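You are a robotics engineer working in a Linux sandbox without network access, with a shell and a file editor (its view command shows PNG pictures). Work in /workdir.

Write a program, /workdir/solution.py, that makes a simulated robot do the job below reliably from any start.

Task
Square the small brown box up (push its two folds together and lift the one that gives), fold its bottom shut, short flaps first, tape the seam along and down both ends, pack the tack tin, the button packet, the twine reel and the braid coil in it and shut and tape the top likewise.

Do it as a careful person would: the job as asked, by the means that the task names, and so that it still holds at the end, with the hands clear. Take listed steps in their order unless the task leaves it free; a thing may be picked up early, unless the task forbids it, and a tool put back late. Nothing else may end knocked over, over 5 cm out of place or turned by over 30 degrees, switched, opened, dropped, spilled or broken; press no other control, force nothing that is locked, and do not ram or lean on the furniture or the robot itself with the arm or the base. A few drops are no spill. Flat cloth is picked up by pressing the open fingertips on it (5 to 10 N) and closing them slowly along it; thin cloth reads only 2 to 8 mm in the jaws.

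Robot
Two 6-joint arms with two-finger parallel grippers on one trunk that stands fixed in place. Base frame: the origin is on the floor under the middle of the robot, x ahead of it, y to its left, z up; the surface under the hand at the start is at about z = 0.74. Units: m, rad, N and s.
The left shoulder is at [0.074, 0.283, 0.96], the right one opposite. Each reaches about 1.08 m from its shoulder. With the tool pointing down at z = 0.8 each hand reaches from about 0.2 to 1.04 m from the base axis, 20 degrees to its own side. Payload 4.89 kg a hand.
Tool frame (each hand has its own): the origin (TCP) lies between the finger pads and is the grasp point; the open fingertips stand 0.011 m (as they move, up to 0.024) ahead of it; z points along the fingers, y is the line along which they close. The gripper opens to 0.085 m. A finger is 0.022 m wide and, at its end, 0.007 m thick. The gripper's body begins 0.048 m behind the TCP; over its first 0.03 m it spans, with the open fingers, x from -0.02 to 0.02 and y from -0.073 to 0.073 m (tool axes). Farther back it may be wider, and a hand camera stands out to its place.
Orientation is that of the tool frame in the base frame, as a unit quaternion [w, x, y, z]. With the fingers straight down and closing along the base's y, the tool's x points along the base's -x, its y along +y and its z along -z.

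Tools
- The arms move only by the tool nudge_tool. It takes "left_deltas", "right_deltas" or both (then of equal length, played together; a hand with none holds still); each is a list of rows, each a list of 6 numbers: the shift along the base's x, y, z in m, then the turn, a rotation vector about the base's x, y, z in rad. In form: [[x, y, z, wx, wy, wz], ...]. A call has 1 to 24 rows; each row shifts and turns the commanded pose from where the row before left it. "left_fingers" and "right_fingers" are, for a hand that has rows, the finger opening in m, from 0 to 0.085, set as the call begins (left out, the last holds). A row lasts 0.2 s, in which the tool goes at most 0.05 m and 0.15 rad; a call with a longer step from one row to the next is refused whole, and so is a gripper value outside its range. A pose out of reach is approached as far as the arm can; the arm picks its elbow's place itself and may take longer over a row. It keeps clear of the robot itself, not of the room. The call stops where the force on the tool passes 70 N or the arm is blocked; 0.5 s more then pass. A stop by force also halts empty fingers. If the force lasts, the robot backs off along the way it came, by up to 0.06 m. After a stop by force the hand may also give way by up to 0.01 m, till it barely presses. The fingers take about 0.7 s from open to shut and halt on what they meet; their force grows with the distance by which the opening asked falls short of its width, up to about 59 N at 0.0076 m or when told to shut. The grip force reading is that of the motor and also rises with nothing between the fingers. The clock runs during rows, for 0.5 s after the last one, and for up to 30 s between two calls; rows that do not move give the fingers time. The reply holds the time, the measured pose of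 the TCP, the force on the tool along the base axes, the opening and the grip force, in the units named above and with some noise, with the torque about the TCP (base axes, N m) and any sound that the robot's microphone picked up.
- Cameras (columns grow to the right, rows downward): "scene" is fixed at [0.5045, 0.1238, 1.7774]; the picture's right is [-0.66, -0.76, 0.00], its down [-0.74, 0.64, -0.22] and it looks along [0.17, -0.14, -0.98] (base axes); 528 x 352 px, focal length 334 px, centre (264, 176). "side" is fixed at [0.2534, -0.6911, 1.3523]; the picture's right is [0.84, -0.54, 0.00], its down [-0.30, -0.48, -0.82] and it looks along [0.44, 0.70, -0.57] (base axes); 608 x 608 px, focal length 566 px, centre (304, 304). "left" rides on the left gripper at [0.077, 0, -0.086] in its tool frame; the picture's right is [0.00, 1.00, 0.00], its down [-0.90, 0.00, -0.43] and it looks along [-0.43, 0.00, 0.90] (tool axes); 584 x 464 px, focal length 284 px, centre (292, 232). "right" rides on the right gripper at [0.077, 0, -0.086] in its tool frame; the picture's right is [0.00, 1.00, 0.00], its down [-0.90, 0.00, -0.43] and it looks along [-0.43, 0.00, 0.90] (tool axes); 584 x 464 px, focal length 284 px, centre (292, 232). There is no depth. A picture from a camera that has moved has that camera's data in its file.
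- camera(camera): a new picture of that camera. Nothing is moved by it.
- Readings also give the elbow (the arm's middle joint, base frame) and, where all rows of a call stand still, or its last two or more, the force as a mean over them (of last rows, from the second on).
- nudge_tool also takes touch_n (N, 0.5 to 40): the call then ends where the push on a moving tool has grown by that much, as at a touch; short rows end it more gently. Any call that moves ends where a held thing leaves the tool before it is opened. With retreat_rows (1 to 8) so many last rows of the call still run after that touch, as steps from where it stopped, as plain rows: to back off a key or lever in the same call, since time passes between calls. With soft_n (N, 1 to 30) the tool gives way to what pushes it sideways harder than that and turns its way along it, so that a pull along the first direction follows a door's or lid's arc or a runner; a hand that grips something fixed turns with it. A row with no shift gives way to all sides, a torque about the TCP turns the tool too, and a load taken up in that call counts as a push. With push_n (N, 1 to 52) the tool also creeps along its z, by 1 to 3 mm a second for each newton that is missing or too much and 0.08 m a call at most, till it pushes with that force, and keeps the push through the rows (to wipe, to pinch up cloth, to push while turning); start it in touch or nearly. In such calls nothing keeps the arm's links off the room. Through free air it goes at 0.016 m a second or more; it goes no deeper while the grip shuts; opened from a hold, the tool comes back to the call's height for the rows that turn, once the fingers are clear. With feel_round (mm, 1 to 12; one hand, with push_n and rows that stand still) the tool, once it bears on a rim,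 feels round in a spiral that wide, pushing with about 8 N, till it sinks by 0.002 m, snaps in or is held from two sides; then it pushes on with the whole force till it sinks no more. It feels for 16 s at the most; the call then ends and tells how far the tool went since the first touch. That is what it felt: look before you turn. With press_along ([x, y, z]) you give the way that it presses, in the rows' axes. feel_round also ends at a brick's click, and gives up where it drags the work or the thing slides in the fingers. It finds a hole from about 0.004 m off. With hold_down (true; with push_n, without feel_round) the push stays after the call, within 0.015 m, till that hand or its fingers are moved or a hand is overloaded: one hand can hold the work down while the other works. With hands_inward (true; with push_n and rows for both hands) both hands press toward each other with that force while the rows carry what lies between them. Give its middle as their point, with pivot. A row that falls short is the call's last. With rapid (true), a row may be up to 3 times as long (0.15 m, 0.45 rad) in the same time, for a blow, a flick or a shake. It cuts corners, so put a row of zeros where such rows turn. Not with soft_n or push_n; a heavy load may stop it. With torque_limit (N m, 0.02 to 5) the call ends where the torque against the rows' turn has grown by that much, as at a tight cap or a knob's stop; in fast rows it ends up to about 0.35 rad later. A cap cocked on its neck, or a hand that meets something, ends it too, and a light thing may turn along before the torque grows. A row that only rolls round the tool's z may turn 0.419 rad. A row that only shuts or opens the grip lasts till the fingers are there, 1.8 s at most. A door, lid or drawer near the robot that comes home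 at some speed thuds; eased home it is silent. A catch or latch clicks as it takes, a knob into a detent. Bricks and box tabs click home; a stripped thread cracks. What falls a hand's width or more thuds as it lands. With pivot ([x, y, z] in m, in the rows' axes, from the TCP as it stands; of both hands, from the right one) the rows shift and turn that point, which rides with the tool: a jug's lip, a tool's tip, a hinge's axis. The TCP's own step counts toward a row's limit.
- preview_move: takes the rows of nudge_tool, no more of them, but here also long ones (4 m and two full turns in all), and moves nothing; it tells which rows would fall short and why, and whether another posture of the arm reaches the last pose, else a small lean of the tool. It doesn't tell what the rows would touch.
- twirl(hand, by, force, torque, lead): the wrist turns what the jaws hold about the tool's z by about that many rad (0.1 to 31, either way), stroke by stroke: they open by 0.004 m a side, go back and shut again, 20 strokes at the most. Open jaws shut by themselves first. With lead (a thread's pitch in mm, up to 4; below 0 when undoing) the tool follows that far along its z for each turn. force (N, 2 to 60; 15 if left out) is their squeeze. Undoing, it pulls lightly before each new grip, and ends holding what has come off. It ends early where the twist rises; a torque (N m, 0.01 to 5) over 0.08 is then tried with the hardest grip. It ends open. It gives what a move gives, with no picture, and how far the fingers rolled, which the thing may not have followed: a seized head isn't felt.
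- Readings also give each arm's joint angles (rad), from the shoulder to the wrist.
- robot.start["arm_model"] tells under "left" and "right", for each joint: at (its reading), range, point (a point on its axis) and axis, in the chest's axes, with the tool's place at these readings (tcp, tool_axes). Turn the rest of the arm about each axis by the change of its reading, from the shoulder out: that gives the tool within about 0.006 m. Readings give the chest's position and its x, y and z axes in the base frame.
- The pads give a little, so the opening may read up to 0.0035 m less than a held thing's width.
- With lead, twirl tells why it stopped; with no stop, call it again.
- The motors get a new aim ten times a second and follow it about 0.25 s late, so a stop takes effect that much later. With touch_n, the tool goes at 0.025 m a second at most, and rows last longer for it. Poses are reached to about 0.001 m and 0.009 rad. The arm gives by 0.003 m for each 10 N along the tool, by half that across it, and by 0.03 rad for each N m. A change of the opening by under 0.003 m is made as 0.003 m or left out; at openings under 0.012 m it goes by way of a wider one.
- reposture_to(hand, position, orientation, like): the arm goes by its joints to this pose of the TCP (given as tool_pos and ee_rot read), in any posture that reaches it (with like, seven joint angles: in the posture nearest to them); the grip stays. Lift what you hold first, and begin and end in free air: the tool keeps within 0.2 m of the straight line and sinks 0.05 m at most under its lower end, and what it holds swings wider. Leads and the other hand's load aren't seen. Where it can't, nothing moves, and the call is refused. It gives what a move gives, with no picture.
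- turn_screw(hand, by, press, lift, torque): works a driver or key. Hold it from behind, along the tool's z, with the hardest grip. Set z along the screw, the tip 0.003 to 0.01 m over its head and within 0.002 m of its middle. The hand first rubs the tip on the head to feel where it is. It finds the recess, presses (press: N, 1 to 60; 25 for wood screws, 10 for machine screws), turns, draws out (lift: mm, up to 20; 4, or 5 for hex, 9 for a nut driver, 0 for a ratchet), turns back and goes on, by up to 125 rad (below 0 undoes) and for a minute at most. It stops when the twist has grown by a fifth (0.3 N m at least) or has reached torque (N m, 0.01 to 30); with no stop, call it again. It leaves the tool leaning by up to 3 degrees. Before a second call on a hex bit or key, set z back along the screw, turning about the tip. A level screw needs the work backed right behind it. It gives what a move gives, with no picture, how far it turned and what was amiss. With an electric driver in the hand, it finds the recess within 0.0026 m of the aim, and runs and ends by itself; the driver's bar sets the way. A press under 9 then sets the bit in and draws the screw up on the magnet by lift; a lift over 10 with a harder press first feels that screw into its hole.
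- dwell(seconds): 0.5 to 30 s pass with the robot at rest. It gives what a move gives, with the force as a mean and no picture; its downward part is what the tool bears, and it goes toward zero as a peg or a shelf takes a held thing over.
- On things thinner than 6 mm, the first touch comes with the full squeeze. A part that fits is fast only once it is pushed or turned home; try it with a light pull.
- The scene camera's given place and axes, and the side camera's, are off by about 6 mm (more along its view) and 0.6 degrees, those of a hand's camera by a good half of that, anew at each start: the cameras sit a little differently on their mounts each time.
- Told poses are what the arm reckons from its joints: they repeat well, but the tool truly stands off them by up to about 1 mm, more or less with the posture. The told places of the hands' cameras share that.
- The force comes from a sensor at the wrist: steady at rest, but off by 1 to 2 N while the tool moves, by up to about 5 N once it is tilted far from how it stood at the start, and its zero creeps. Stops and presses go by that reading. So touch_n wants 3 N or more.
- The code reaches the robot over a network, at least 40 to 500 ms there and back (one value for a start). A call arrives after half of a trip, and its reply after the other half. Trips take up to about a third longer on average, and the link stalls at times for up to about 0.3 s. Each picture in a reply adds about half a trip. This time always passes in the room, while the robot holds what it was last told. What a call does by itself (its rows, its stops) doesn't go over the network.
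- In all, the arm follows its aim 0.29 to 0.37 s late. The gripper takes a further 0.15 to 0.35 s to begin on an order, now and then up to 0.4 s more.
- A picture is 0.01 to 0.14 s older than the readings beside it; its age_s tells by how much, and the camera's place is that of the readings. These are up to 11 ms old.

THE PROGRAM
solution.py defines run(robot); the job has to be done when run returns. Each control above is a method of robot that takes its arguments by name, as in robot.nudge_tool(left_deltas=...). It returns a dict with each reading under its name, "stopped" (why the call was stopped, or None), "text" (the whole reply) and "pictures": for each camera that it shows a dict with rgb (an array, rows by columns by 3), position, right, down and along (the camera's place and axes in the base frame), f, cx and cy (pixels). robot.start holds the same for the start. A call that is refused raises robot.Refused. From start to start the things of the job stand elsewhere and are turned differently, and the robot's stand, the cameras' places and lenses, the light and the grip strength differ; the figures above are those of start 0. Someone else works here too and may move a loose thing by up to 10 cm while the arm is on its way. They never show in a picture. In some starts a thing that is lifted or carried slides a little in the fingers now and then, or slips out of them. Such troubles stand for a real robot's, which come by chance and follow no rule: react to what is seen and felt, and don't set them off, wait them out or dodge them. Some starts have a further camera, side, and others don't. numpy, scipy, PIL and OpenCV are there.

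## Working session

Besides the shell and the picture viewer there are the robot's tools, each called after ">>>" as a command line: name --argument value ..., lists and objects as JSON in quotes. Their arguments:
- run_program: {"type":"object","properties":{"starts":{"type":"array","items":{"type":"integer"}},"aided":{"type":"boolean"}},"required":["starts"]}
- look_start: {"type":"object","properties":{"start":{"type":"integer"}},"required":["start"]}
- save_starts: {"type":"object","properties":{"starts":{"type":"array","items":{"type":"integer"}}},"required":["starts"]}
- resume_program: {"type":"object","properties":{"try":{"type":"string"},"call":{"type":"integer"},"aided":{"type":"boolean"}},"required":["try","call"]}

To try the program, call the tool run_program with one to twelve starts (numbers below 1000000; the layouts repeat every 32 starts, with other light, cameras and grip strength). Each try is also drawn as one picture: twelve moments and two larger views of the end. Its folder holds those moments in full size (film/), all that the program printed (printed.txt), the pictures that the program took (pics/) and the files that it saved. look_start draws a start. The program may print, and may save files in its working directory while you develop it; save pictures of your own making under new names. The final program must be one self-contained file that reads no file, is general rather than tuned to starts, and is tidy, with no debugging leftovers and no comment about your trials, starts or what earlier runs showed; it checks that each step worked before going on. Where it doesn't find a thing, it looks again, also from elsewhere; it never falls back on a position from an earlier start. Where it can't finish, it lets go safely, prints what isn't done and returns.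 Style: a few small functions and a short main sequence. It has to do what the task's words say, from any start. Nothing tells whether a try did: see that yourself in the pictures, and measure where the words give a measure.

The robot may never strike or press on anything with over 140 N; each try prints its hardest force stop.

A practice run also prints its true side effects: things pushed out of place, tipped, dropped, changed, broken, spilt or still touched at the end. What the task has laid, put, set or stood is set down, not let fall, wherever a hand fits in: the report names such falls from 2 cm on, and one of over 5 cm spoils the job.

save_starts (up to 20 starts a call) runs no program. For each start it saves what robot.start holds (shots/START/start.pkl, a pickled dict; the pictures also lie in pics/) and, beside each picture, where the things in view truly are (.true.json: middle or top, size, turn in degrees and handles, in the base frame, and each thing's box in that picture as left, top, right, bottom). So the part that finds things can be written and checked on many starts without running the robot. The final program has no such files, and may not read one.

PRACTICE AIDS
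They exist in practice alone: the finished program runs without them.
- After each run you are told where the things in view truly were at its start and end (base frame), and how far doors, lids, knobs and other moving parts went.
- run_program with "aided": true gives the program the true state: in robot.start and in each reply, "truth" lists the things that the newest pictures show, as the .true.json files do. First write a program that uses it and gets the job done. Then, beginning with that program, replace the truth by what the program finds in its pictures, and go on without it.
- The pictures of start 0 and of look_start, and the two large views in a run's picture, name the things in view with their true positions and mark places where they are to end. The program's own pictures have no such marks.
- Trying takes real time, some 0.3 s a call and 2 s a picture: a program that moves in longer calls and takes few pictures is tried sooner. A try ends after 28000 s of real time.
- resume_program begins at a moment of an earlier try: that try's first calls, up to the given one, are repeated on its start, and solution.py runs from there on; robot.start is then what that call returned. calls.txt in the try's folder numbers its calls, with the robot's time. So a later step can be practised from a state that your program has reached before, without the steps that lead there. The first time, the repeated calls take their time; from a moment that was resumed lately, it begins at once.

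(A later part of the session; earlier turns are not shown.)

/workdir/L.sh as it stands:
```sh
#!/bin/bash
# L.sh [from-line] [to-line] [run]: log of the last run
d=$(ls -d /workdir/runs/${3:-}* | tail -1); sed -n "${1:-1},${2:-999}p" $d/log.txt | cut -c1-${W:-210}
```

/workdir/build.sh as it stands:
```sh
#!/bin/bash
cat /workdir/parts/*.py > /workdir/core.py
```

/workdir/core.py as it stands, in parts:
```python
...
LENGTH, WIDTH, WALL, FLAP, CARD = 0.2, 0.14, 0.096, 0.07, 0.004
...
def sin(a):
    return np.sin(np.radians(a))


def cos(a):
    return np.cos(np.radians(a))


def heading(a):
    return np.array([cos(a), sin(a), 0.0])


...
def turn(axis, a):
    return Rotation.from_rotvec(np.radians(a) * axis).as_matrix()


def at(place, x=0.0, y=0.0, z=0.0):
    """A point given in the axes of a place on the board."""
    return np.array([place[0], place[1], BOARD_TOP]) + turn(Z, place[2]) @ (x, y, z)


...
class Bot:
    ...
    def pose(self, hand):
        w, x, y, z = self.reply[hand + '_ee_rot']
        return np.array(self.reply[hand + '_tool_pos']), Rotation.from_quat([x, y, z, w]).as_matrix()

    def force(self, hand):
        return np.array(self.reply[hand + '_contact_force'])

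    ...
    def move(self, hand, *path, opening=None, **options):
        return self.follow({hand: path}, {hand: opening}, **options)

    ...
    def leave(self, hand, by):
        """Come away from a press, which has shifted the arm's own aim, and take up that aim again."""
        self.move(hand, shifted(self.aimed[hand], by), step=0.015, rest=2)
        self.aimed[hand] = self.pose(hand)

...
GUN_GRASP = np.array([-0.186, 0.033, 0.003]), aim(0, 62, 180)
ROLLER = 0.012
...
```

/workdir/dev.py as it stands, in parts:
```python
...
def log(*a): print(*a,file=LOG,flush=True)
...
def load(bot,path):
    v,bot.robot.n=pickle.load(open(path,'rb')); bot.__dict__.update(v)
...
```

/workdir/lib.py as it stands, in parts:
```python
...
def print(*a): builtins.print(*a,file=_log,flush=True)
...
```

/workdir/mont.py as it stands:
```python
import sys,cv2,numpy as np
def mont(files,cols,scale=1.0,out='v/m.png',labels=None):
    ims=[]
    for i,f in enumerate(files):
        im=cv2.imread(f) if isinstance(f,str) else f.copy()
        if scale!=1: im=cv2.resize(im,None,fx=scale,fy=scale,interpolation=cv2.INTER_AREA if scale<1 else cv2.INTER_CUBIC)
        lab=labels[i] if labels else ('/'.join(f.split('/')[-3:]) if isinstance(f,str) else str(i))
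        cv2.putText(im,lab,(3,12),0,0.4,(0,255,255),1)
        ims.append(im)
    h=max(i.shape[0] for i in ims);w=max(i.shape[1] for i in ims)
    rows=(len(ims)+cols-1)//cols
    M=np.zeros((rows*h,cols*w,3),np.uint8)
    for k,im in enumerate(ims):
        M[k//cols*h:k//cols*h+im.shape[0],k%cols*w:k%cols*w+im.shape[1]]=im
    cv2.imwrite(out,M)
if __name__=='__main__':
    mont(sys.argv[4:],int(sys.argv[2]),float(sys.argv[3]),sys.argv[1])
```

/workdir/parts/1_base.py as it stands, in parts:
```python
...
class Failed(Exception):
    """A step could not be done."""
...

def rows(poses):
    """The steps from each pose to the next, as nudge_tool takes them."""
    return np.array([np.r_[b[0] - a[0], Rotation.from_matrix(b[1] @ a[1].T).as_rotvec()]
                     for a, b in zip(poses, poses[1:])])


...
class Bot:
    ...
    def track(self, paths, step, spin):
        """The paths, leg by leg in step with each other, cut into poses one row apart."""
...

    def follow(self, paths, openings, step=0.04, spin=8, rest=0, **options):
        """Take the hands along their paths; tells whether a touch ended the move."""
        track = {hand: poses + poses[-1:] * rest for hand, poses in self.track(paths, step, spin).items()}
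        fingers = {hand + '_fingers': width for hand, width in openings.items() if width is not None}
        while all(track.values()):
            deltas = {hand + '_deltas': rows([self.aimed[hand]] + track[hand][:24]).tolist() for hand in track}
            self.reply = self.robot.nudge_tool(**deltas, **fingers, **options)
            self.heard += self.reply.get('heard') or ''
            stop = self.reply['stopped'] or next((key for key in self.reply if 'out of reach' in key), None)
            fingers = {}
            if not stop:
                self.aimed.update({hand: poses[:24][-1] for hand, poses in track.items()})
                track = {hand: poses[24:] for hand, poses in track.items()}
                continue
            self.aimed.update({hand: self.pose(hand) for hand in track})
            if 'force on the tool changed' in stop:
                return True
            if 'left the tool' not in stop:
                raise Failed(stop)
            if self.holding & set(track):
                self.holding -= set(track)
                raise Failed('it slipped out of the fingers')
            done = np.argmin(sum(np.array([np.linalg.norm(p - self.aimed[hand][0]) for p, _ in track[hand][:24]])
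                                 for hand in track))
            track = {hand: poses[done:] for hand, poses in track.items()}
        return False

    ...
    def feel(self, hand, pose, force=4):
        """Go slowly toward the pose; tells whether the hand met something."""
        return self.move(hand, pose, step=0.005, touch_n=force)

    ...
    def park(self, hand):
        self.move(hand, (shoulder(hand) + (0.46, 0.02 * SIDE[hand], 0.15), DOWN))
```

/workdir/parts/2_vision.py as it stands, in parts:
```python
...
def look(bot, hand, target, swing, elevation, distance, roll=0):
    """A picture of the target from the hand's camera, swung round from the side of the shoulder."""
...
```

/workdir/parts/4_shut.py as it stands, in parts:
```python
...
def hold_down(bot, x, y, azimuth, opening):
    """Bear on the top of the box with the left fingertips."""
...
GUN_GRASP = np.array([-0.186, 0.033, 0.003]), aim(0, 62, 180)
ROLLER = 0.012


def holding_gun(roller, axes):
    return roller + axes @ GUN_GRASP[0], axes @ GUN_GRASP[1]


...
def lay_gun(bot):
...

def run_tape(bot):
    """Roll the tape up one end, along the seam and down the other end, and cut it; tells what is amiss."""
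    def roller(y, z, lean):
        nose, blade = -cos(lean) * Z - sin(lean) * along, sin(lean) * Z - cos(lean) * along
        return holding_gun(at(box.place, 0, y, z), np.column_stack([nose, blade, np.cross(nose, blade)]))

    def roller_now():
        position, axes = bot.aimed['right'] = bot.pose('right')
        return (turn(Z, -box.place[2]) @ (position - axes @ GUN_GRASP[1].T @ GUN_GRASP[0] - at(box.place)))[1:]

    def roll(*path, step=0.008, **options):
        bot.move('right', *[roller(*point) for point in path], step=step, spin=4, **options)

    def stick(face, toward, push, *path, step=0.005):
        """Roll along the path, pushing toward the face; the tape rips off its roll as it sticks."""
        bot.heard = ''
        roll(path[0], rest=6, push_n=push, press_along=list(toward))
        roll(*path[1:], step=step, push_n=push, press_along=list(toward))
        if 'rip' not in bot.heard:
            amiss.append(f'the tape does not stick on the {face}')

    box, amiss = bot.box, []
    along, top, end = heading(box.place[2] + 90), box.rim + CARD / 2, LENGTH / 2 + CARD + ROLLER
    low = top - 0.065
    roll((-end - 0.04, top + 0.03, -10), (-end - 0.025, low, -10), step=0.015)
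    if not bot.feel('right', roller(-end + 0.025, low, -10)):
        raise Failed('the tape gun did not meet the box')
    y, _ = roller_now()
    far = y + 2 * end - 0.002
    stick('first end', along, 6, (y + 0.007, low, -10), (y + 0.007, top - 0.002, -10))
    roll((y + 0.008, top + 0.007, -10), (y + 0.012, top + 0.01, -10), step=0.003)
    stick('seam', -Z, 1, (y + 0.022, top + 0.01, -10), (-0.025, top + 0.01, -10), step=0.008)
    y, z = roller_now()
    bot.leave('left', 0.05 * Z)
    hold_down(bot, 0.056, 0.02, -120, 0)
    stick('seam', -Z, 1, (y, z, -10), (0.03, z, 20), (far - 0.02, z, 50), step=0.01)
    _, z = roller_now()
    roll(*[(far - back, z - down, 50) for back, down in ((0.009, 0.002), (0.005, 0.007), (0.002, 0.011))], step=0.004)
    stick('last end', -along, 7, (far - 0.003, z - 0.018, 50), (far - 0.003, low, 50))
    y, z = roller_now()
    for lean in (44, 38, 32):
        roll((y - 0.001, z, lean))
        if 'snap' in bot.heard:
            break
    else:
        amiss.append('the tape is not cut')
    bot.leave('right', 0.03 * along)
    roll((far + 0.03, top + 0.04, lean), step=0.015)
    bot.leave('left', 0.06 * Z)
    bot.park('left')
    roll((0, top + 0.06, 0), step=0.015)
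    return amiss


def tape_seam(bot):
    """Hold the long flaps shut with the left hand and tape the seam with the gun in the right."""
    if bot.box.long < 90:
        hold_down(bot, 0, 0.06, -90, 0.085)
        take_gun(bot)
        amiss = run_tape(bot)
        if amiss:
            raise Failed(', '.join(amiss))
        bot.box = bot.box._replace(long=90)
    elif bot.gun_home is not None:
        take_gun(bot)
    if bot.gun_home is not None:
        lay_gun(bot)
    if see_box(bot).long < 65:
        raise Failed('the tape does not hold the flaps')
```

View /workdir/v/a.png

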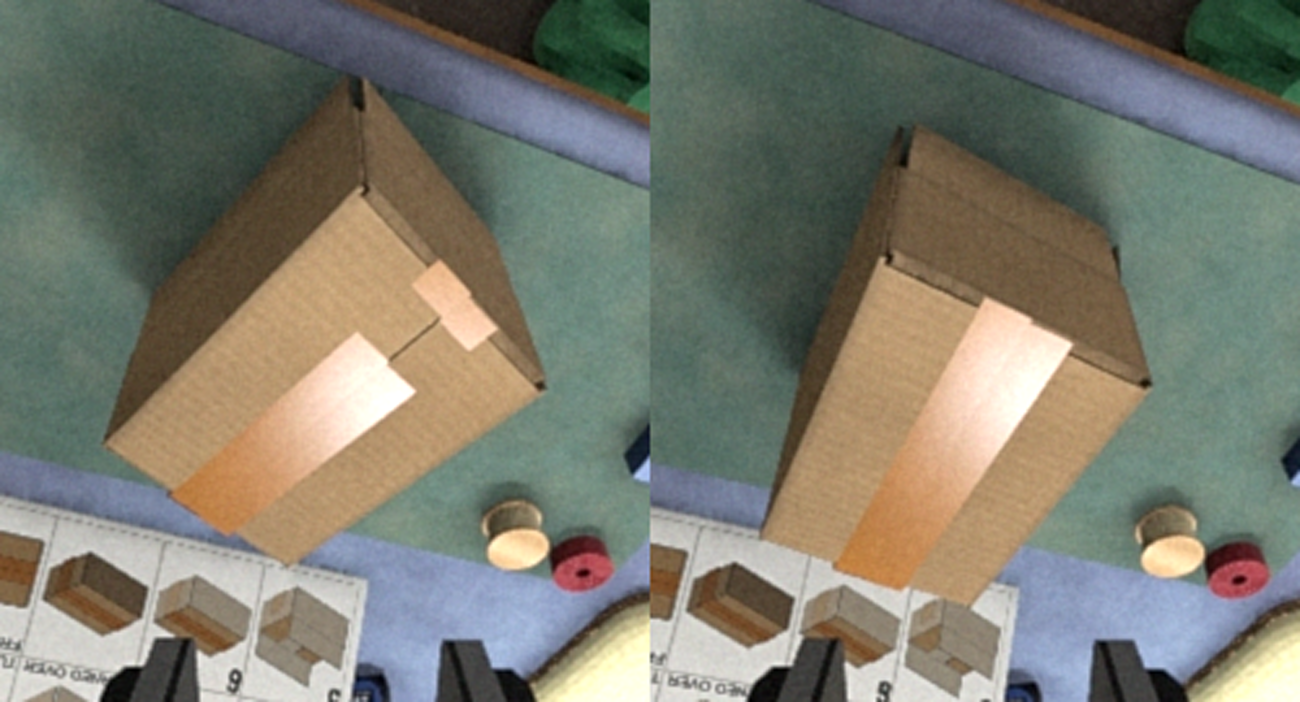

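```bash
cd /workdir; cat > exp.py <<'E'
from dev import *
def tools(bot):
    box=bot.box; along, top, end = heading(box.place[2] + 90), box.rim + CARD / 2, LENGTH / 2 + CARD + ROLLER
    def roller(y, z, lean):
        nose, blade = -cos(lean) * Z - sin(lean) * along, sin(lean) * Z - cos(lean) * along
        return holding_gun(at(box.place, 0, y, z), np.column_stack([nose, blade, np.cross(nose, blade)]))
    def now(tag=''):
        position, axes = bot.pose('right'); G=axes @ GUN_GRASP[1].T
        p=turn(Z, -box.place[2]) @ (position - G @ GUN_GRASP[0] - at(box.place)); F=bot.force('right')
        T=bot.robot.truth; g=T.get('red tape gun'); b=T.get('B inside'); e=''
        if g: e=' inhand%s'%np.round(1000*(G.T@(np.array(g['centre'])-position)-(0.0445,0.017,-0.003)),0)
        log(bot.robot.n,tag,'y%.1f z%.1f lean%.1f Ft%.1f Fz%.1f'%(1000*p[1],1000*(p[2]-top),np.degrees(np.arctan2(-G[:,0]@along,-G[2,0])),F@along,F[2]),bot.heard,e,b and (b['top'][:2],b['yaw'])); bot.heard=''; return p[1:]
    return along,top,end,roller,now
E
cat > solution.py <<'E'
import sys; sys.path.insert(0,'/workdir')
from exp import *
@guarded
def run(bot):
    load(bot,'/workdir/runs/037_start5/ck_4.pkl'); bot.robot.n=100; bot.holding.add('right'); bot.robot.quiet=True
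    along,top,end,roller,now=tools(bot)
    y,z=now('start')
    def go(y,z,lean,tag='',step=0.008,**k):
        bot.move('right',roller(y,z,lean),step=step,spin=4,**k); p=now(tag); bot.aimed['right']=bot.pose('right'); return p
    P=dict(push_n=6,press_along=[0,0,-1])
    y,z=go(y+0.01,z,-10,'rest',rest=8,**P)
    for k in range(3): y,z=go(y+0.025,z,-10,'seam',**P)
    bot.leave('left', 0.05 * Z); hold_down(bot, 0.056, 0.02, -120, 0); now('left')
    for lean in (0,10,20,30,40,50): y,z=go(y+0.015,z,lean,'lean',**P)
    y,z=go(y,z,50,'rest',rest=8,**P)
    for k in range(6): y,z=go(y+0.004,z,50,'edge',rest=3,**P)
E
```

```text
(no output)
```

>>> resume_program --try "038_start5" --call 100 --aided true

```text
start 5: the program ran to its end; ended at 318 s after 22 calls; force stops 0; side effects: trim carton back bottom is still touched; trim gun is still touched; picture: runs/039_start5/film.png
truly, at the start (base frame, m): small brown box middle [0.725, -0.21, 0.748], turned -90.0 degrees; tack tin middle [0.617, 0.068, 0.761], turned 115.0 degrees; small brown box inside top [0.683, -0.21, 0.819], turned -90.0 degrees; button packet middle [0.72, 0.11, 0.761], turned -90.0 degrees; twine reel middle [0.845, 0.021, 0.765], turned 82.0 degrees; braid coil middle [0.867, 0.107, 0.758], turned -62.0 degrees; small brown box back wall middle [0.725, -0.35, 0.757], turned to 178.0 degrees (shut 90.0, open 0.0); small brown box back bottom flap middle [0.641, -0.35, 0.757], turned to 0.0 degrees (shut 90.0, open 0.0); small brown box back top flap middle [0.809, -0.35, 0.757], turned to 0.0 degrees (shut 90.0, open 0.0); packing board middle [0.73, -0.28, 0.743], turned -90.0 degrees; red tape gun middle [0.728, -0.605, 0.775], turned 0.0 degrees; small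 brown box front bottom flap middle [0.641, -0.21, 0.748], turned to 0.0 degrees (shut 90.0, open 0.0); small brown box left wall middle [0.725, -0.18, 0.754], turned to 2.0 degrees (shut 90.0, open 0.0); small brown box left bottom flap middle [0.645, -0.18, 0.754], turned to 0.0 degrees (shut 90.0, open 0.0); small brown box front top flap middle [0.809, -0.21, 0.748], turned to 0.0 degrees (shut 90.0, open 0.0); small brown box left top flap middle [0.805, -0.18, 0.754], turned to 0.0 degrees (shut 90.0, open 0.0)
truly, at the end (base frame, m): small brown box middle [0.629, -0.289, 0.865], turned -30.0 degrees; tack tin middle [0.617, 0.068, 0.761], turned 115.0 degrees; small brown box inside top [0.664, -0.227, 0.907], turned -30.0 degrees; button packet middle [0.72, 0.11, 0.761], turned -90.0 degrees; twine reel middle [0.845, 0.021, 0.765], turned 82.0 degrees; braid coil middle [0.867, 0.107, 0.758], turned -62.0 degrees; small brown box back bottom flap middle [0.684, -0.197, 0.913], turned to 90.3 degrees (shut 90.0, open 0.0); red tape gun middle [0.515, -0.137, 1.055], turned -32.0 degrees; small brown box left bottom flap middle [0.608, -0.195, 0.909], turned to 90.0 degrees (shut 90.0, open 0.0); small brown box back wall middle [0.702, -0.165, 0.865], turned to 91.0 degrees (shut 90.0, open 0.0); small brown box front bottom flap middle [0.647, -0.258, 0.913], turned to 90.3 degrees (shut 90.0, open 0.0); small brown box right bottom flap middle [0.723, -0.26, 0.909], turned to 90.0 degrees (shut 90.0, open 0.0); small brown box left wall middle [0.577, -0.177, 0.865], turned to 89.0 degrees (shut 90.0, open 0.0); small brown box back top flap middle [0.701, -0.166, 0.781], turned to 1.0 degrees (shut 90.0, open 0.0); small brown box right wall middle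 [0.754, -0.278, 0.865], turned to 89.0 degrees (shut 90.0, open 0.0); small brown box left top flap middle [0.577, -0.177, 0.785], turned to 0.0 degrees (shut 90.0, open 0.0)
truly, parts that move: small brown box back wall turns from 90 (shut) to 0 (open) degrees: 178 at the start, 91 to 178 on the way, 91 at the end; small brown box back bottom flap turns from 90 (shut) to 0 (open) degrees: 0 at the start, 0 to 90.3 on the way, 90.3 at the end; small brown box back top flap turns from 90 (shut) to 0 (open) degrees: 0 at the start, 0 to 1 on the way, 1 at the end; small brown box front bottom flap turns from 90 (shut) to 0 (open) degrees: 0 at the start, 0 to 90.3 on the way, 90.3 at the end; small brown box left wall turns from 90 (shut) to 0 (open) degrees: 2 at the start, 2 to 89 on the way, 89 at the end; small brown box left bottom flap turns from 90 (shut) to 0 (open) degrees: 0 at the start, 0 to 90.1 on the way, 90 at the end; small brown box front top flap turns from 90 (shut) to 0 (open) degrees: 0 at the start, 0 to 2.1 on the way, 1.1 at the end; small brown box left top flap turns from 90 (shut) to 0 (open) degrees: 0 at the start, 0 to 0 on the way, 0 at the end
```

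```bash
cd /workdir; ./L.sh
```

```text
100 start y-102.6 z10.1 lean-9.8 Ft-3.3 Fz-2.8   None
101 rest y-85.6 z13.2 lean-11.9 Ft0.4 Fz-0.4   inhand[ 1.  0. -0.] ([0.664, -0.227], -30.0)
102 seam y-60.9 z13.0 lean-9.9 Ft-1.7 Fz4.0 rip  inhand[ 2.  0. -1.] ([0.664, -0.228], -30.0)
103 seam y-35.9 z13.0 lean-9.9 Ft-0.2 Fz1.1 rip  inhand[2. 0. 0.] ([0.664, -0.228], -30.0)
104 seam y-10.5 z12.9 lean-10.1 Ft0.1 Fz1.9 rip  inhand[ 1.  0. -1.] ([0.664, -0.228], -30.0)
109 left y-9.9 z13.1 lean-10.3 Ft1.0 Fz-5.8   inhand[ 1.  1. -0.] ([0.664, -0.228], -30.0)
110 lean y5.6 z12.8 lean-0.2 Ft-1.6 Fz4.7 rip  inhand[1. 0. 0.] ([0.664, -0.228], -30.0)
111 lean y19.4 z12.9 lean10.5 Ft-0.5 Fz2.2 rip  inhand[ 1.  1. -0.] ([0.664, -0.227], -30.0)
112 lean y34.2 z13.1 lean20.0 Ft-0.2 Fz1.3   inhand[ 1.  0. -0.] ([0.664, -0.227], -30.0)
113 lean y52.3 z12.9 lean29.1 Ft0.5 Fz-5.4 rip  inhand[ 1.  0. -1.] ([0.664, -0.227], -30.0)
114 lean y65.4 z12.4 lean40.6 Ft0.5 Fz-4.2   inhand[ 1.  1. -0.] ([0.664, -0.227], -30.0)
115 lean y80.9 z12.4 lean49.9 Ft0.4 Fz-4.9 rip  inhand[1. 0. 1.] ([0.664, -0.227], -30.0)
116 rest y78.2 z12.0 lean51.3 Ft2.1 Fz1.7   inhand[1. 0. 0.] ([0.664, -0.227], -30.0)
117 edge y81.1 z11.9 lean50.5 Ft0.8 Fz1.7   inhand[1. 0. 0.] ([0.664, -0.227], -30.0)
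118 edge y84.7 z11.0 lean49.9 Ft0.1 Fz1.9   inhand[1. 0. 0.] ([0.664, -0.227], -30.0)
119 edge y88.4 z11.3 lean50.1 Ft-0.4 Fz1.5 rip  inhand[1. 0. 1.] ([0.664, -0.227], -30.0)
120 edge y92.1 z10.8 lean50.1 Ft-0.9 Fz2.0   inhand[0. 0. 0.] ([0.664, -0.227], -30.0)
121 edge y96.3 z10.9 lean50.1 Ft-0.2 Fz2.1   inhand[1. 1. 0.] ([0.664, -0.227], -30.0)
122 edge y101.5 z10.3 lean49.7 Ft0.6 Fz1.0   inhand[0. 0. 0.] ([0.664, -0.227], -30.0)
```

```bash
cd /workdir
python3 - <<'E'
p='parts/1_base.py'; s=open(p).read()
s=s.replace('''def rows(poses):
    """The steps from each pose to the next, as nudge_tool takes them."""
    return np.array([np.r_[b[0] - a[0], Rotation.from_matrix(b[1] @ a[1].T).as_rotvec()]
''','''def rows(poses, pivot=(0, 0, 0)):
    """The steps of a point of the tool from each pose to the next, as nudge_tool takes them."""
    return np.array([np.r_[b[0] - a[0] + (b[1] - a[1]) @ pivot, Rotation.from_matrix(b[1] @ a[1].T).as_rotvec()]
''')
s=s.replace('''    def follow(self, paths, openings, step=0.04, spin=8, rest=0, **options):''','''    def follow(self, paths, openings, step=0.04, spin=8, rest=0, about=(0, 0, 0), **options):''')
s=s.replace('''            deltas = {hand + '_deltas': rows([self.aimed[hand]] + track[hand][:24]).tolist() for hand in track}
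''','''            deltas = {hand + '_deltas': rows([self.aimed[hand]] + track[hand][:24], about).tolist() for hand in track}
            if any(about):
                options['pivot'] = list(self.aimed['right'][1] @ about)
''')
open(p,'w').write(s)
p='parts/4_shut.py'; s=open(p).read()
a=s.index('def run_tape'); b=s.index('def tape_seam')
s=s[:a]+'''def run_tape(bot):
    """Roll the tape up one end, along the seam and down the other end, and cut it; tells what is amiss.

    The roller's place is (y, z): along the seam from the box's middle, and up from its top.
    """
    def roller(y, z, lean):
        nose, blade = -cos(lean) * Z - sin(lean) * along, sin(lean) * Z - cos(lean) * along
        return holding_gun(at(box.place, 0, y, top + z), np.column_stack([nose, blade, np.cross(nose, blade)]))

    def roller_now():
        position, axes = bot.pose('right')
        return (turn(Z, -box.place[2]) @ (position + axes @ pivot - at(box.place, z=top)))[1:]

    def roll(face, length, leans, step=0.005, push=7):
        """Press the roller on a face (-90 first end, 0 top, 90 last end) and roll it along."""
        here, onward = roller_now(), np.array([cos(face), -sin(face)])
        bot.aimed['right'] = roller(*here, leans[0])
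        path = [roller(*here + length * k * onward, np.interp(k, (0, 1), leans)) for k in np.linspace(0, 1, 5)]
        bot.move('right', *path, step=step, spin=3, rest=2, about=pivot, push_n=push,
                 press_along=list(-sin(face) * along - cos(face) * Z))
        return roller_now()

    def round_corner(face, lean, passed):
        for _ in range(5):
            if passed(*roll(face, 0.012, (lean, lean), 0.0015, 5)):
                return
        raise Failed('the roller does not get round the corner')

    def heard(sound):
        sounds, bot.heard = bot.heard, ''
        return sound in sounds

    box, pivot = bot.box, -GUN_GRASP[0] @ GUN_GRASP[1]
    along, top, end = heading(box.place[2] + 90), box.rim + CARD / 2, LENGTH / 2 + CARD + ROLLER
    bot.move('right', roller(-end - 0.04, 0.03, -10), roller(-end - 0.025, -TAB, -10), step=0.015, spin=4)
    if not bot.feel('right', roller(-end + 0.025, -TAB, -10)):
        raise Failed('the tape gun did not meet the box')
    heard('')
    first, _ = roll(-90, 0, (-10, -10))
    roll(-90, TAB - 0.008, (-10, -10))
    stuck = [heard('rip')]
    round_corner(-45, -10, lambda y, z: y > first + 0.018)
    y, _ = roll(0, 0.075, (-10, -10))
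    bot.leave('left', 0.05 * Z)
    hold_down(bot, 0.056, 0.02, -120, 0)
    y, _ = roll(0, 0, (-10, -10))
    _, level = roll(0, first + 2 * end - 0.022 - y, (-10, 53), 0.008)
    round_corner(45, 53, lambda y, z: z < level - 0.019)
    stuck.append(not heard('snap'))
    roll(90, TAB + ROLLER + roller_now()[1] - level, (53, 53))
    stuck.append(heard('rip'))
    for lean in range(53, 28, -4):
        y, z = roll(90, 0, (lean, lean - 4))
        cut = heard('snap')
        if cut:
            break
    bot.leave('right', 0.03 * along)
    bot.move('right', roller(y + 0.03, 0.04, lean), step=0.015, spin=4)
    bot.leave('left', 0.06 * Z)
    bot.park('left')
    bot.move('right', roller(0, 0.06, 0), step=0.015, spin=4)
    return all(stuck) and cut


'''+s[b:]
s=s.replace("ROLLER = 0.012\n","ROLLER = 0.012\nTAB = 0.065  # how far the tape goes down each end\n")
s=s.replace("""        amiss = run_tape(bot)
        if amiss:
            raise Failed(', '.join(amiss))
""","""        if not run_tape(bot):
            raise Failed('the tape is not stuck in one piece')
""")
s=s.replace("""    if bot.box.long < 90:
        hold_down""","""    if bot.box.long < 90:
        bot.park('right')
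        hold_down""")
open(p,'w').write(s)
E
./build.sh
cat > solution.py <<'E'
import sys; sys.path.insert(0,'/workdir')
from exp import *
@guarded
def run(bot):
    load(bot,'/workdir/runs/037_start5/ck_4.pkl'); bot.robot.n=93; bot.holding.add('right'); bot.robot.quiet=True
    along,top,end,roller,now=tools(bot)
    f=bot.follow
    def g(paths,*a,**k):
        r=f(paths,*a,**k)
        if 'right' in paths: h=bot.heard; now(str(np.round(k.get('press_along',0),1))); bot.heard=h
        return r
    bot.follow=g
    log(run_tape(bot))
    bot.follow=f; bot.gun_home=np.array([.868,-.66,-1.6]); lay_gun(bot); 
    pic=look(bot,'right',at(bot.box.place,0,-.1,.13),55,40,0.3); cv2.imwrite('end0.png',pic['rgb'][::-1,::-1,::-1]); bot.park('right')
    pic=look(bot,'left',at(bot.box.place,0,.1,.13),-10,40,0.3); cv2.imwrite('end1.png',pic['rgb'][::-1,::-1,::-1])
E
```

```text
(no output)
```

>>> resume_program --try "038_start5" --call 93 --aided true

```text
start 5: the program ran to its end; ended at 253 s after 1 calls; force stops 0; side effects: trim carton back bottom is still touched; trim carton front bottom is still touched; picture: runs/040_start5/film.png
truly, at the start (base frame, m): small brown box middle [0.725, -0.21, 0.748], turned -90.0 degrees; tack tin middle [0.617, 0.068, 0.761], turned 115.0 degrees; small brown box inside top [0.683, -0.21, 0.819], turned -90.0 degrees; button packet middle [0.72, 0.11, 0.761], turned -90.0 degrees; twine reel middle [0.845, 0.021, 0.765], turned 82.0 degrees; braid coil middle [0.867, 0.107, 0.758], turned -62.0 degrees; small brown box back wall middle [0.725, -0.35, 0.757], turned to 178.0 degrees (shut 90.0, open 0.0); small brown box back bottom flap middle [0.641, -0.35, 0.757], turned to 0.0 degrees (shut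 90.0, open 0.0); small brown box back top flap middle [0.809, -0.35, 0.757], turned to 0.0 degrees (shut 90.0, open 0.0); packing board middle [0.73, -0.28, 0.743], turned -90.0 degrees; red tape gun middle [0.728, -0.605, 0.775], turned 0.0 degrees; small brown box front bottom flap middle [0.641, -0.21, 0.748], turned to 0.0 degrees (shut 90.0, open 0.0); small brown box left wall middle [0.725, -0.18, 0.754], turned to 2.0 degrees (shut 90.0, open 0.0); small brown box left bottom flap middle [0.645, -0.18, 0.754], turned to 0.0 degrees (shut 90.0, open 0.0); small brown box front top flap middle [0.809, -0.21, 0.748], turned to 0.0 degrees (shut 90.0, open 0.0); small brown box left top flap middle [0.805, -0.18, 0.754], turned to 0.0 degrees (shut 90.0, open 0.0)
truly, at the end (base frame, m): small brown box middle [0.629, -0.29, 0.865], turned -29.0 degrees; tack tin middle [0.617, 0.068, 0.761], turned 115.0 degrees; small brown box inside top [0.665, -0.228, 0.907], turned -29.0 degrees; button packet middle [0.72, 0.11, 0.761], turned -90.0 degrees; twine reel middle [0.845, 0.021, 0.765], turned 82.0 degrees; braid coil middle [0.867, 0.107, 0.758], turned -62.0 degrees; small brown box left bottom flap middle [0.608, -0.196, 0.909], turned to 90.0 degrees (shut 90.0, open 0.0); small brown box left wall middle [0.577, -0.178, 0.865], turned to 88.9 degrees (shut 90.0, open 0.0); small brown box back bottom flap middle [0.685, -0.197, 0.913], turned to 90.3 degrees (shut 90.0, open 0.0); small brown box front bottom flap middle [0.647, -0.259, 0.913], turned to 90.3 degrees (shut 90.0, open 0.0); small brown box back wall middle [0.702, -0.166, 0.865], turned to 91.1 degrees (shut 90.0, open 0.0); small brown box right bottom flap middle [0.724, -0.26, 0.909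], turned to 90.0 degrees (shut 90.0, open 0.0); small brown box left top flap middle [0.577, -0.178, 0.785], turned to 0.0 degrees (shut 90.0, open 0.0); small brown box back top flap middle [0.702, -0.167, 0.781], turned to 0.6 degrees (shut 90.0, open 0.0); small brown box front top flap middle [0.63, -0.29, 0.781], turned to 1.3 degrees (shut 90.0, open 0.0); small brown box right wall middle [0.754, -0.278, 0.865], turned to 88.9 degrees (shut 90.0, open 0.0)
truly, parts that move: small brown box back wall turns from 90 (shut) to 0 (open) degrees: 178 at the start, 91.1 to 178 on the way, 91.1 at the end; small brown box back bottom flap turns from 90 (shut) to 0 (open) degrees: 0 at the start, 0 to 90.3 on the way, 90.3 at the end; small brown box back top flap turns from 90 (shut) to 0 (open) degrees: 0 at the start, 0 to 0.6 on the way, 0.6 at the end; small brown box front bottom flap turns from 90 (shut) to 0 (open) degrees: 0 at the start, 0 to 90.3 on the way, 90.3 at the end; small brown box left wall turns from 90 (shut) to 0 (open) degrees: 2 at the start, 2 to 88.9 on the way, 88.9 at the end; small brown box left bottom flap turns from 90 (shut) to 0 (open) degrees: 0 at the start, 0 to 90 on the way, 90 at the end; small brown box front top flap turns from 90 (shut) to 0 (open) degrees: 0 at the start, 0 to 2.1 on the way, 1.3 at the end; small brown box left top flap turns from 90 (shut) to 0 (open) degrees: 0 at the start, 0 to 0 on the way, 0 at the end
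EXC Failed('it slipped out of the fingers')
```

```bash
cd /workdir; ./L.sh
```

```text
EXC Failed('it slipped out of the fingers')
```

```bash
cd /workdir; cat runs/040_start5/calls.txt | tail -3; python3 - <<'E'
import pickle
T=pickle.load(open('runs/040_start5/truths.pkl','rb'))
for t in T[-1]:
    if 'gun' in t['name']: print(t)
E
ls runs/040_start5/film; python3 mont.py v/a.png 2 1.2 runs/040_start5/film/1[01]*.png
```

```text
92 248.1 s nudge_tool
93 251.3 s nudge_tool
94 253.2 s nudge_tool
00_219s.png
01_219s.png
02_231s.png
03_231s.png
04_231s.png
05_231s.png
06_246s.png
07_246s.png
08_246s.png
09_246s.png
10_253s.png
11_253s.png
```

View /workdir/v/a.png

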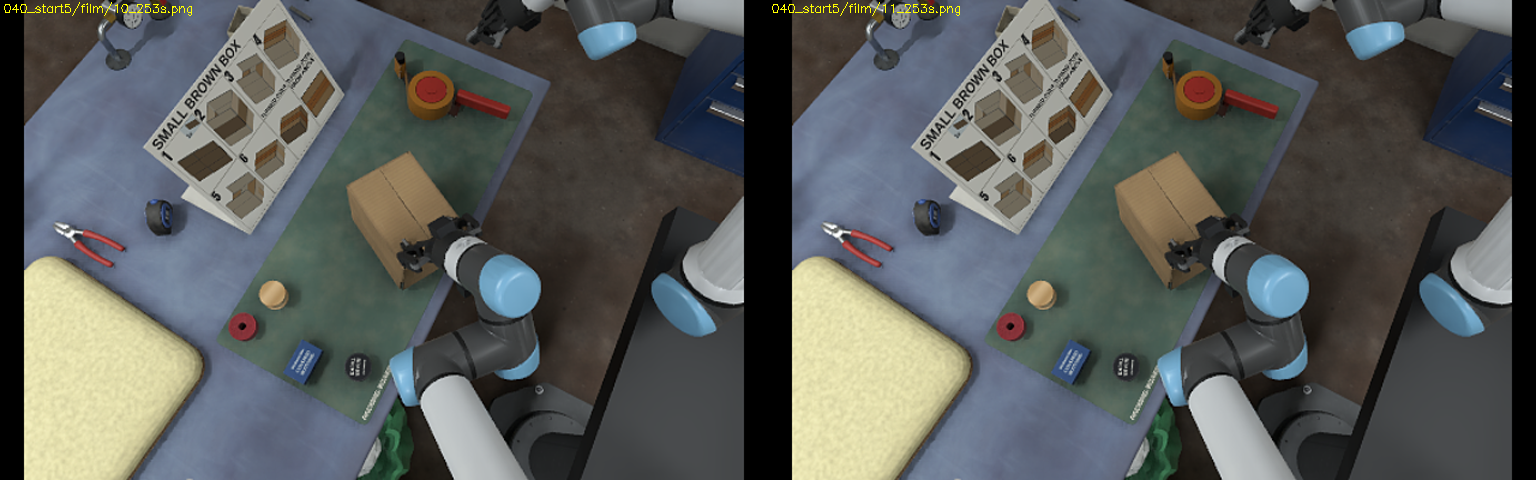

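```bash
cd /workdir; python3 - <<'E'
import cv2,numpy as np
d='runs/040_start5/film/'
ims=[cv2.imread(d+f)[0:170,270:500] for f in ('00_219s.png','06_246s.png','11_253s.png')]
cv2.imwrite('v/a.png',cv2.resize(np.hstack(ims),None,fx=2.2,fy=2.2,interpolation=cv2.INTER_CUBIC))
import pickle
T=pickle.load(open('runs/040_start5/truths.pkl','rb')); print(len(T),[t['name'] for t in T[-1]])
E
cat runs/040_start5/printed.txt
```

```text
1 ['small brown box', 'tack tin', 'small brown box inside', 'button packet', 'twine reel', 'braid coil', 'small brown box left bottom flap', 'small brown box left wall', 'small brown box back bottom flap', 'small brown box front bottom flap', 'small brown box back wall', 'small brown box right bottom flap', 'small brown box left top flap', 'small brown box back top flap', 'small brown box front top flap', 'small brown box right wall']
EXC Failed('it slipped out of the fingers')
```

View /workdir/v/a.png

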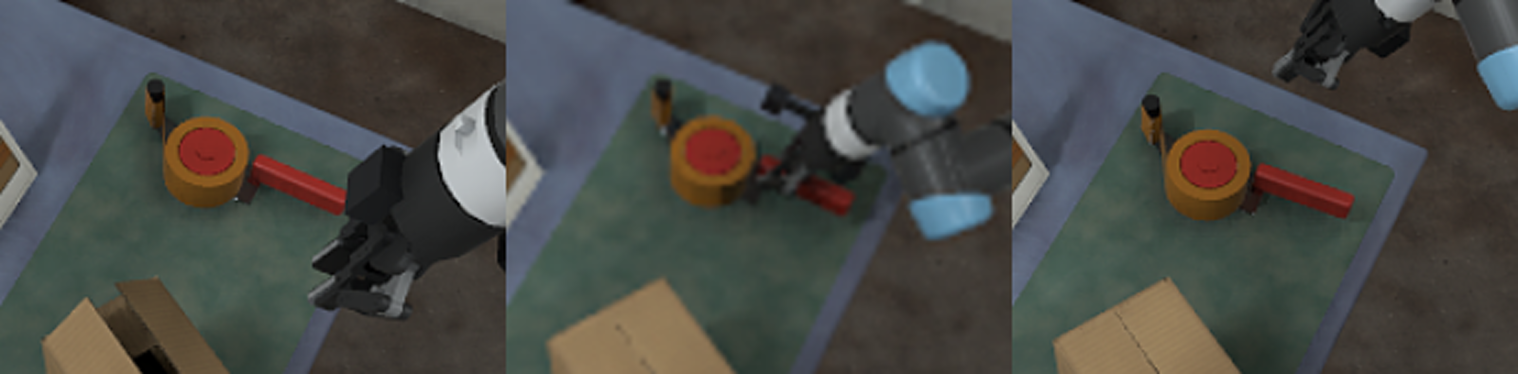

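```bash
cd /workdir; cat >> exp.py <<'E'
def trace(bot):
    f=bot.follow
    def g(paths,*a,**k):
        r=f(paths,*a,**k)
        if 'right' in paths and 'about' in k: h=bot.heard; bot.heard=''; tools(bot)[4]('      '+str(np.round(k.get('press_along',0),1))); bot.heard=h
        return r
    bot.follow=g
def ends(bot,tag=''):
    bot.park('left'); pic=look(bot,'right',at(bot.box.place,0,-.1,bot.box.rim-.03),55,40,0.3); cv2.imwrite('end0%s.png'%tag,pic['rgb'][::-1,::-1,::-1]); bot.park('right')
    pic=look(bot,'left',at(bot.box.place,0,.1,bot.box.rim-.03),-10,40,0.3); cv2.imwrite('end1%s.png'%tag,pic['rgb'][::-1,::-1,::-1]); bot.park('left')
E
cat > solution.py <<'E'
import sys; sys.path.insert(0,'/workdir')
from exp import *
@guarded
def run(bot):
    load(bot,'/workdir/runs/037_start5/ck_4.pkl'); trace(bot); job(bot,4,5); ends(bot)
E
```

```text
(no output)
```

>>> resume_program --try "037_start5" --call 80 --aided true

```text
start 5: the program ran to its end; ended at 771 s after 196 calls; force stops 0; side effects: trim carton on the floor; picture: runs/041_start5/film.png
truly, at the start (base frame, m): small brown box middle [0.725, -0.21, 0.748], turned -90.0 degrees; tack tin middle [0.617, 0.068, 0.761], turned 115.0 degrees; small brown box inside top [0.683, -0.21, 0.819], turned -90.0 degrees; button packet middle [0.72, 0.11, 0.761], turned -90.0 degrees; twine reel middle [0.845, 0.021, 0.765], turned 82.0 degrees; braid coil middle [0.867, 0.107, 0.758], turned -62.0 degrees; small brown box back wall middle [0.725, -0.35, 0.757], turned to 178.0 degrees (shut 90.0, open 0.0); small brown box back bottom flap middle [0.641, -0.35, 0.757], turned to 0.0 degrees (shut 90.0, open 0.0); small brown box back top flap middle [0.809, -0.35, 0.757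], turned to 0.0 degrees (shut 90.0, open 0.0); packing board middle [0.73, -0.28, 0.743], turned -90.0 degrees; red tape gun middle [0.728, -0.605, 0.775], turned 0.0 degrees; small brown box front bottom flap middle [0.641, -0.21, 0.748], turned to 0.0 degrees (shut 90.0, open 0.0); small brown box left wall middle [0.725, -0.18, 0.754], turned to 2.0 degrees (shut 90.0, open 0.0); small brown box left bottom flap middle [0.645, -0.18, 0.754], turned to 0.0 degrees (shut 90.0, open 0.0); small brown box front top flap middle [0.809, -0.21, 0.748], turned to 0.0 degrees (shut 90.0, open 0.0); small brown box left top flap middle [0.805, -0.18, 0.754], turned to 0.0 degrees (shut 90.0, open 0.0)
truly, at the end (base frame, m): small brown box middle [0.442, 0.039, 0.104], turned -158.0 degrees; tack tin middle [0.617, 0.068, 0.761], turned 115.0 degrees; small brown box inside top [0.391, -0.027, 0.101], turned -158.0 degrees; button packet middle [0.72, 0.11, 0.761], turned -90.0 degrees; twine reel middle [0.845, 0.021, 0.765], turned 82.0 degrees; braid coil middle [0.867, 0.107, 0.758], turned -62.0 degrees; yellow air stapler magazine slide middle [0.615, 0.618, 0.762], slid to 0.0 (shut 0.0, open 0.11); yellow air stapler hose coupler middle [0.506, 0.682, 0.762], turned -82.0 degrees
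truly, parts that move: small brown box back wall turns from 90 (shut) to 0 (open) degrees: 178 at the start, 90.8 to 178 on the way, 90.9 at the end; small brown box back bottom flap turns from 90 (shut) to 0 (open) degrees: 0 at the start, 0 to 90.3 on the way, 90.2 at the end; small brown box back top flap turns from 90 (shut) to 0 (open) degrees: 0 at the start, -1.1 to 0.8 on the way, -0.4 at the end; small brown box front bottom flap turns from 90 (shut) to 0 (open) degrees: 0 at the start, 0 to 90.4 on the way, 90.3 at the end; small brown box left wall turns from 90 (shut) to 0 (open) degrees: 2 at the start, 2 to 89.2 on the way, 89.1 at the end; small brown box left bottom flap turns from 90 (shut) to 0 (open) degrees: 0 at the start, 0 to 90.2 on the way, 90 at the end; small brown box front top flap turns from 90 (shut) to 0 (open) degrees: 0 at the start, 0 to 2.1 on the way, 1.4 at the end; small brown box left top flap turns from 90 (shut) to 0 (open) degrees: 0 at the start, 0 to 0 on the way, -0 at the end
Trouble: the tape is not stuck in one piece
Trouble: the tape is not stuck in one piece
Trouble: the roller does not get round the corner
Trouble: the box is not to be seen
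Not done: tape the bottom
```

```bash
cd /workdir; W=150 ./L.sh 1 110
```

```text
== step 4 tape the bottom from call 80
81 t221 g:17 |r [.52 -.44 1.111] F[0 0 0] in[.665 -.229 .907]/60/0
82 t226 g:17 |l [.608 -.193 1.] F[1 -1 -2] w85.2 g0
83 t228 g:17 |l [.609 -.193 .938] F[2 -1 8] kb=71 fb=74
84 t230 g:17 |l [.61 -.193 .928] F[4 -2 16] kb=90 fb=90
85 t232 g:17 |r [.566 -.558 1.106] F[0 0 -1]
86 cam
   FIT1 tape gun [0.872, -0.656, -0.531] q=0.81
87 t239 g:17 |r [.626 -.62 .878] F[0 1 -1] w60.0 g0
88 t240 g:17 |r [.626 -.62 .879] F[0 1 -1]
89 cam
   FIT2 tape gun [0.867, -0.66, -1.469] q=0.71
90 t241 g:17 |r [.682 -.621 .828] F[-1 0 -1]
91 t244 g:17 |r [.681 -.621 .778] F[0 -1 0]
92 t247 g:17 |r [.681 -.621 .779] F[0 0 0] w22.0 g46
93 t249 g:17 |r [.681 -.622 .809] F[0 -1 -5] gun[.729 -.605 .805]/-1/0
94 t252 g:17 |r [.68 -.621 .979] F[0 0 -5] gun[.728 -.604 .975]/-1/0
95 t258 g:17 |r [.751 -.508 1.037] F[-1 0 -5] gun[.742 -.462 1.02]/86/33
96 t263 g:17 |r [.82 -.396 1.094] F[-1 0 -6] gun[.804 -.388 1.047]/145/75
97 t268 g:17 |r [.839 -.336 1.025] F[-1 0 -6] gun[.849 -.338 .976]/151/90
98 t270 g:17 |r [.814 -.322 1.026] F[1 -1 -6] TOUCH gun[.825 -.323 .977]/150/90
99 t272 g:17 |r [.812 -.321 1.026] F[4 -3 -6]
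99       [-0.9  0.5 -0. ] y-113.8 z-68.5 lean-8.2 Ft-4.7 Fz-5.7   inhand[ 3.  0. -1.] ([0.664, -0.228], -29.0)
100 t276 g:17 |r [.81 -.32 1.083] F[5 -3 -7] HEARD rip, rip gun[.821 -.322 1.033]/150/90
100       [-0.9  0.5 -0. ] y-111.9 z-12.2 lean-7.8 Ft-5.7 Fz-7.2   inhand[ 3.  1. -1.] ([0.663, -0.228], -30.0)
101 t280 g:17 |r [.801 -.315 1.089] F[8 -4 -6] gun[.815 -.318 1.04]/152/90
101       [-0.6  0.4 -0.7] y-106.4 z-6.9 lean-6.5 Ft-9.4 Fz-6.4   inhand[ 3.  2. -1.] ([0.662, -0.227], -30.0)
102 t283 g:17 |r [.793 -.31 1.098] F[10 -5 -7] gun[.809 -.315 1.05]/-178/89
102       [-0.6  0.4 -0.7] y-98.7 z1.8 lean-6.1 Ft-11.0 Fz-6.9   inhand[ 2.  4. -1.] ([0.662, -0.227], -30.0)
103 t286 g:17 |r [.788 -.306 1.112] F[5 -4 2] HEARD rip gun[.802 -.311 1.064]/174/89
103       [-0.6  0.4 -0.7] y-85.4 z18.0 lean-8.1 Ft-6.6 Fz2.3   inhand[ 1.  4. -0.] ([0.663, -0.228], -30.0)
104 t291 g:17 |r [.722 -.266 1.107] F[0 -1 3] HEARD rip, rip gun[.73 -.267 1.055]/150/90
104       [ 0. -0. -1.] y-0.9 z15.3 lean-10.6 Ft-0.7 Fz3.4   inhand[ 5. -0. -0.] ([0.663, -0.228], -30.0)
105 t293 g:17 |l [.609 -.193 .956] F[0 -1 -2] STOP stopped in row 4 (left hand): the held thing left the tool; the commanded pose is now the measured 
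106 t294 g:17 |l [.61 -.193 .978] F[1 -1 -2]
107 t296 g:17 |l [.671 -.156 1.01] F[1 -1 -2] w0.0 g37
108 t298 g:17 |l [.671 -.156 .942] F[1 -1 -1]
109 t301 g:17 |l [.67 -.156 .94] F[0 -1 17]
110 t303 g:17 |r [.722 -.267 1.106] F[0 0 3] HEARD rip
110       [ 0. -0. -1.] y2.3 z15.3 lean-11.7 Ft-0.2 Fz2.9   inhand[ 5. -1. -0.] ([0.663, -0.228], -30.0)
111 t309 g:17 |r [.574 -.179 1.113] F[0 0 -1] HEARD rip, rip gun[.607 -.195 1.076]/-31/90
112 t313 g:17 |r [.474 -.12 1.068] F[-2 0 1] HEARD rip, rip, rip gun[.519 -.143 1.052]/-31/90
112       [ 0. -0. -1.] y91.1 z14.7 lean53.1 Ft1.4 Fz0.7   inhand[5. 0. 0.] ([0.664, -0.228], -30.0)
113 t317 g:17 |r [.468 -.116 1.061] F[0 0 5] gun[.513 -.139 1.048]/-31/90
113       [ 0.6 -0.4 -0.7] y94.9 z12.0 lean54.7 Ft-0.2 Fz4.8   inhand[4. 1. 0.] ([0.664, -0.228], -30.0)
114 t320 g:17 |r [.459 -.11 1.056] F[0 0 7] gun[.504 -.133 1.044]/-31/89
114       [ 0.6 -0.4 -0.7] y104.1 z8.7 lean55.5 Ft-0.3 Fz6.8   inhand[ 4.  2. -0.] ([0.663, -0.228], -30.0)
115 t324 g:17 |r [.451 -.105 1.043] F[-1 0 -7] gun[.494 -.127 1.027]/-32/89
115       [ 0.6 -0.4 -0.7] y122.6 z-12.5 lean51.9 Ft1.2 Fz-6.6   inhand[4. 0. 0.] ([0.664, -0.228], -30.0)
116 t328 g:17 |r [.455 -.108 .995] F[-5 3 -6] gun[.499 -.13 .977]/-32/89
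116       [ 0.9 -0.5 -0. ] y119.8 z-63.5 lean50.8 Ft5.8 Fz-5.7   inhand[5. 0. 0.] ([0.664, -0.228], -30.0)
117 t330 g:17 |r [.462 -.112 1.003] F[-2 1 -6] gun[.504 -.134 .983]/-32/89
117       [ 0.9 -0.5 -0. ] y119.2 z-60.9 lean48.0 Ft1.9 Fz-6.3   inhand[ 4. -0.  1.] ([0.664, -0.228], -30.0)
118 t332 g:17 |r [.471 -.116 1.011] F[-1 0 -6] gun[.512 -.137 .987]/-32/89
118       [ 0.9 -0.5 -0. ] y119.9 z-60.6 lean44.0 Ft1.2 Fz-6.4   inhand[ 5. -1.  0.] ([0.664, -0.228], -30.0)
119 t334 g:17 |r [.478 -.121 1.018] F[-1 1 -7] gun[.518 -.142 .992]/-32/89
119       [ 0.9 -0.5 -0. ] y121.1 z-60.0 lean40.3 Ft1.5 Fz-6.9   inhand[4. 0. 1.] ([0.664, -0.228], -30.0)
120 t336 g:17 |r [.487 -.126 1.025] F[-2 2 -6] gun[.525 -.145 .995]/-33/89
120       [ 0.9 -0.5 -0. ] y124.0 z-59.9 lean36.0 Ft2.3 Fz-5.6   inhand[ 5. -0.  0.] ([0.664, -0.228], -30.0)
121 t338 g:17 |r [.493 -.13 1.03] F[-2 1 -6] gun[.529 -.148 .998]/-33/89
121       [ 0.9 -0.5 -0. ] y128.1 z-59.6 lean32.2 Ft2.8 Fz-5.9   inhand[ 4. -0.  0.] ([0.664, -0.228], -30.0)
122 t341 g:17 |r [.498 -.134 1.034] F[-2 1 -5] gun[.533 -.151 .999]/-33/89
122       [ 0.9 -0.5 -0. ] y132.8 z-59.8 lean28.5 Ft2.1 Fz-5.1   inhand[ 5. -0.  1.] ([0.664, -0.228], -30.0)
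123 t343 g:17 |r [.505 -.138 1.039] F[-2 2 -6] gun[.538 -.153 1.001]/-33/89
123       [ 0.9 -0.5 -0. ] y137.9 z-59.1 lean24.4 Ft2.6 Fz-5.7   inhand[5. 0. 0.] ([0.664, -0.228], -30.0)
124 t345 g:17 |r [.482 -.123 1.039] F[-1 0 -7] gun[.514 -.139 1.001]/-33/89
125 t347 g:17 |r [.467 -.112 1.134] F[-1 1 -6] gun[.502 -.13 1.099]/-33/89
126 t349 g:17 |l [.671 -.156 .988] F[1 -1 -2]
127 t353 g:17 |l [.52 .44 1.11] F[0 0 0]
128 t358 g:17 |r [.694 -.246 1.16] F[-1 0 -6] HEARD snap gun[.71 -.252 1.111]/-133/89
!! Trouble: the tape is not stuck in one piece
129 t359 g:17 |l [.52 .439 1.139] F[0 0 0] gun[.709 -.253 1.111]/-138/89
130 t360 g:17 |l [.52 .439 1.149] F[0 0 0]
131 t361 g:17 |l [.52 .44 1.11] F[0 0 0]
132 t364 g:17 |r [.693 -.246 1.26] F[0 0 -6] gun[.709 -.252 1.211]/-137/89
133 t370 g:17 |r [.688 -.399 1.145] F[0 0 -6] gun[.664 -.369 1.11]/116/57
134 t375 g:17 |r [.683 -.552 1.03] F[-1 0 -5] gun[.711 -.508 1.025]/40/16
135 t381 g:17 |r [.681 -.623 .802] F[0 0 -5] gun[.731 -.607 .799]/-2/1
136 t383 g:17 |r [.681 -.623 .779] F[-1 0 -4] TOUCH gun[.731 -.607 .776]/-2/1
137 t385 g:17 |r [.681 -.623 .779] F[0 -1 -1] w60.4 g0
138 t387 g:17 |r [.682 -.622 .978] F[0 0 -1]
139 t389 g:17 |r [.65 -.674 1.011] F[0 0 -1] w45.6 g0
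140 t391 g:17 |r [.65 -.675 1.041] F[1 0 -1]
141 t392 g:17 |r [.647 -.675 1.051] F[0 0 -1]
142 t398 g:17 |r [.52 -.439 1.111] F[0 -1 0]
143 t400 g:17 |r [.538 -.267 1.185] F[0 -1 -1]
144 cam
   FIT3 box [0.666, -0.226, 59.219, 83.5] q=0.86 err[2 2]
145 t402 g:17 |r [.519 -.44 1.111] F[0 -1 0]
146 t407 g:17 |l [.608 -.192 1.002] F[0 0 -1] w85.2 g0
147 t409 g:17 |l [.608 -.192 .935] F[1 -1 -1]
148 t411 g:17 |l [.608 -.192 .929] F[1 0 18]
149 t413 g:17 |r [.566 -.56 1.107] F[0 0 -1]
150 cam
   FIT4 tape gun [0.873, -0.66, -1.469] q=0.80
151 t419 g:17 |r [.628 -.619 .88] F[0 0 0] w60.4 g0
152 t420 g:17 |r [.628 -.619 .88] F[0 0 0]
153 cam
   FIT5 tape gun [0.868, -0.667, -3.344] q=0.71
154 t422 g:17 |r [.683 -.621 .829] F[0 0 -1]
155 t425 g:17 |r [.684 -.622 .779] F[0 -1 -1]
156 t428 g:17 |r [.684 -.621 .779] F[0 -1 -1] w22.0 g47
157 t430 g:17 |r [.684 -.622 .809] F[0 -1 -6] gun[.732 -.606 .805]/-3/0
158 t433 g:17 |r [.683 -.621 .98] F[1 0 -5] gun[.732 -.606 .975]/-3/0
159 t438 g:17 |r [.753 -.506 1.038] F[0 -1 -6] gun[.745 -.459 1.021]/85/32
160 t444 g:17 |r [.822 -.391 1.095] F[-1 0 -6] gun[.806 -.383 1.047]/145/75
161 t448 g:17 |r [.842 -.33 1.026] F[-1 0 -6] gun[.852 -.33 .976]/149/90
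162 t451 g:17 |r [.817 -.316 1.027] F[1 0 -6] TOUCH gun[.828 -.317 .977]/149/90
163 t453 g:17 |r [.815 -.316 1.027] F[4 -3 -6]
163       [-0.9  0.5 -0. ] y-114.7 z-67.0 lean-8.2 Ft-4.8 Fz-6.3   inhand[ 3.  1. -2.] ([0.664, -0.228], -30.0)
```

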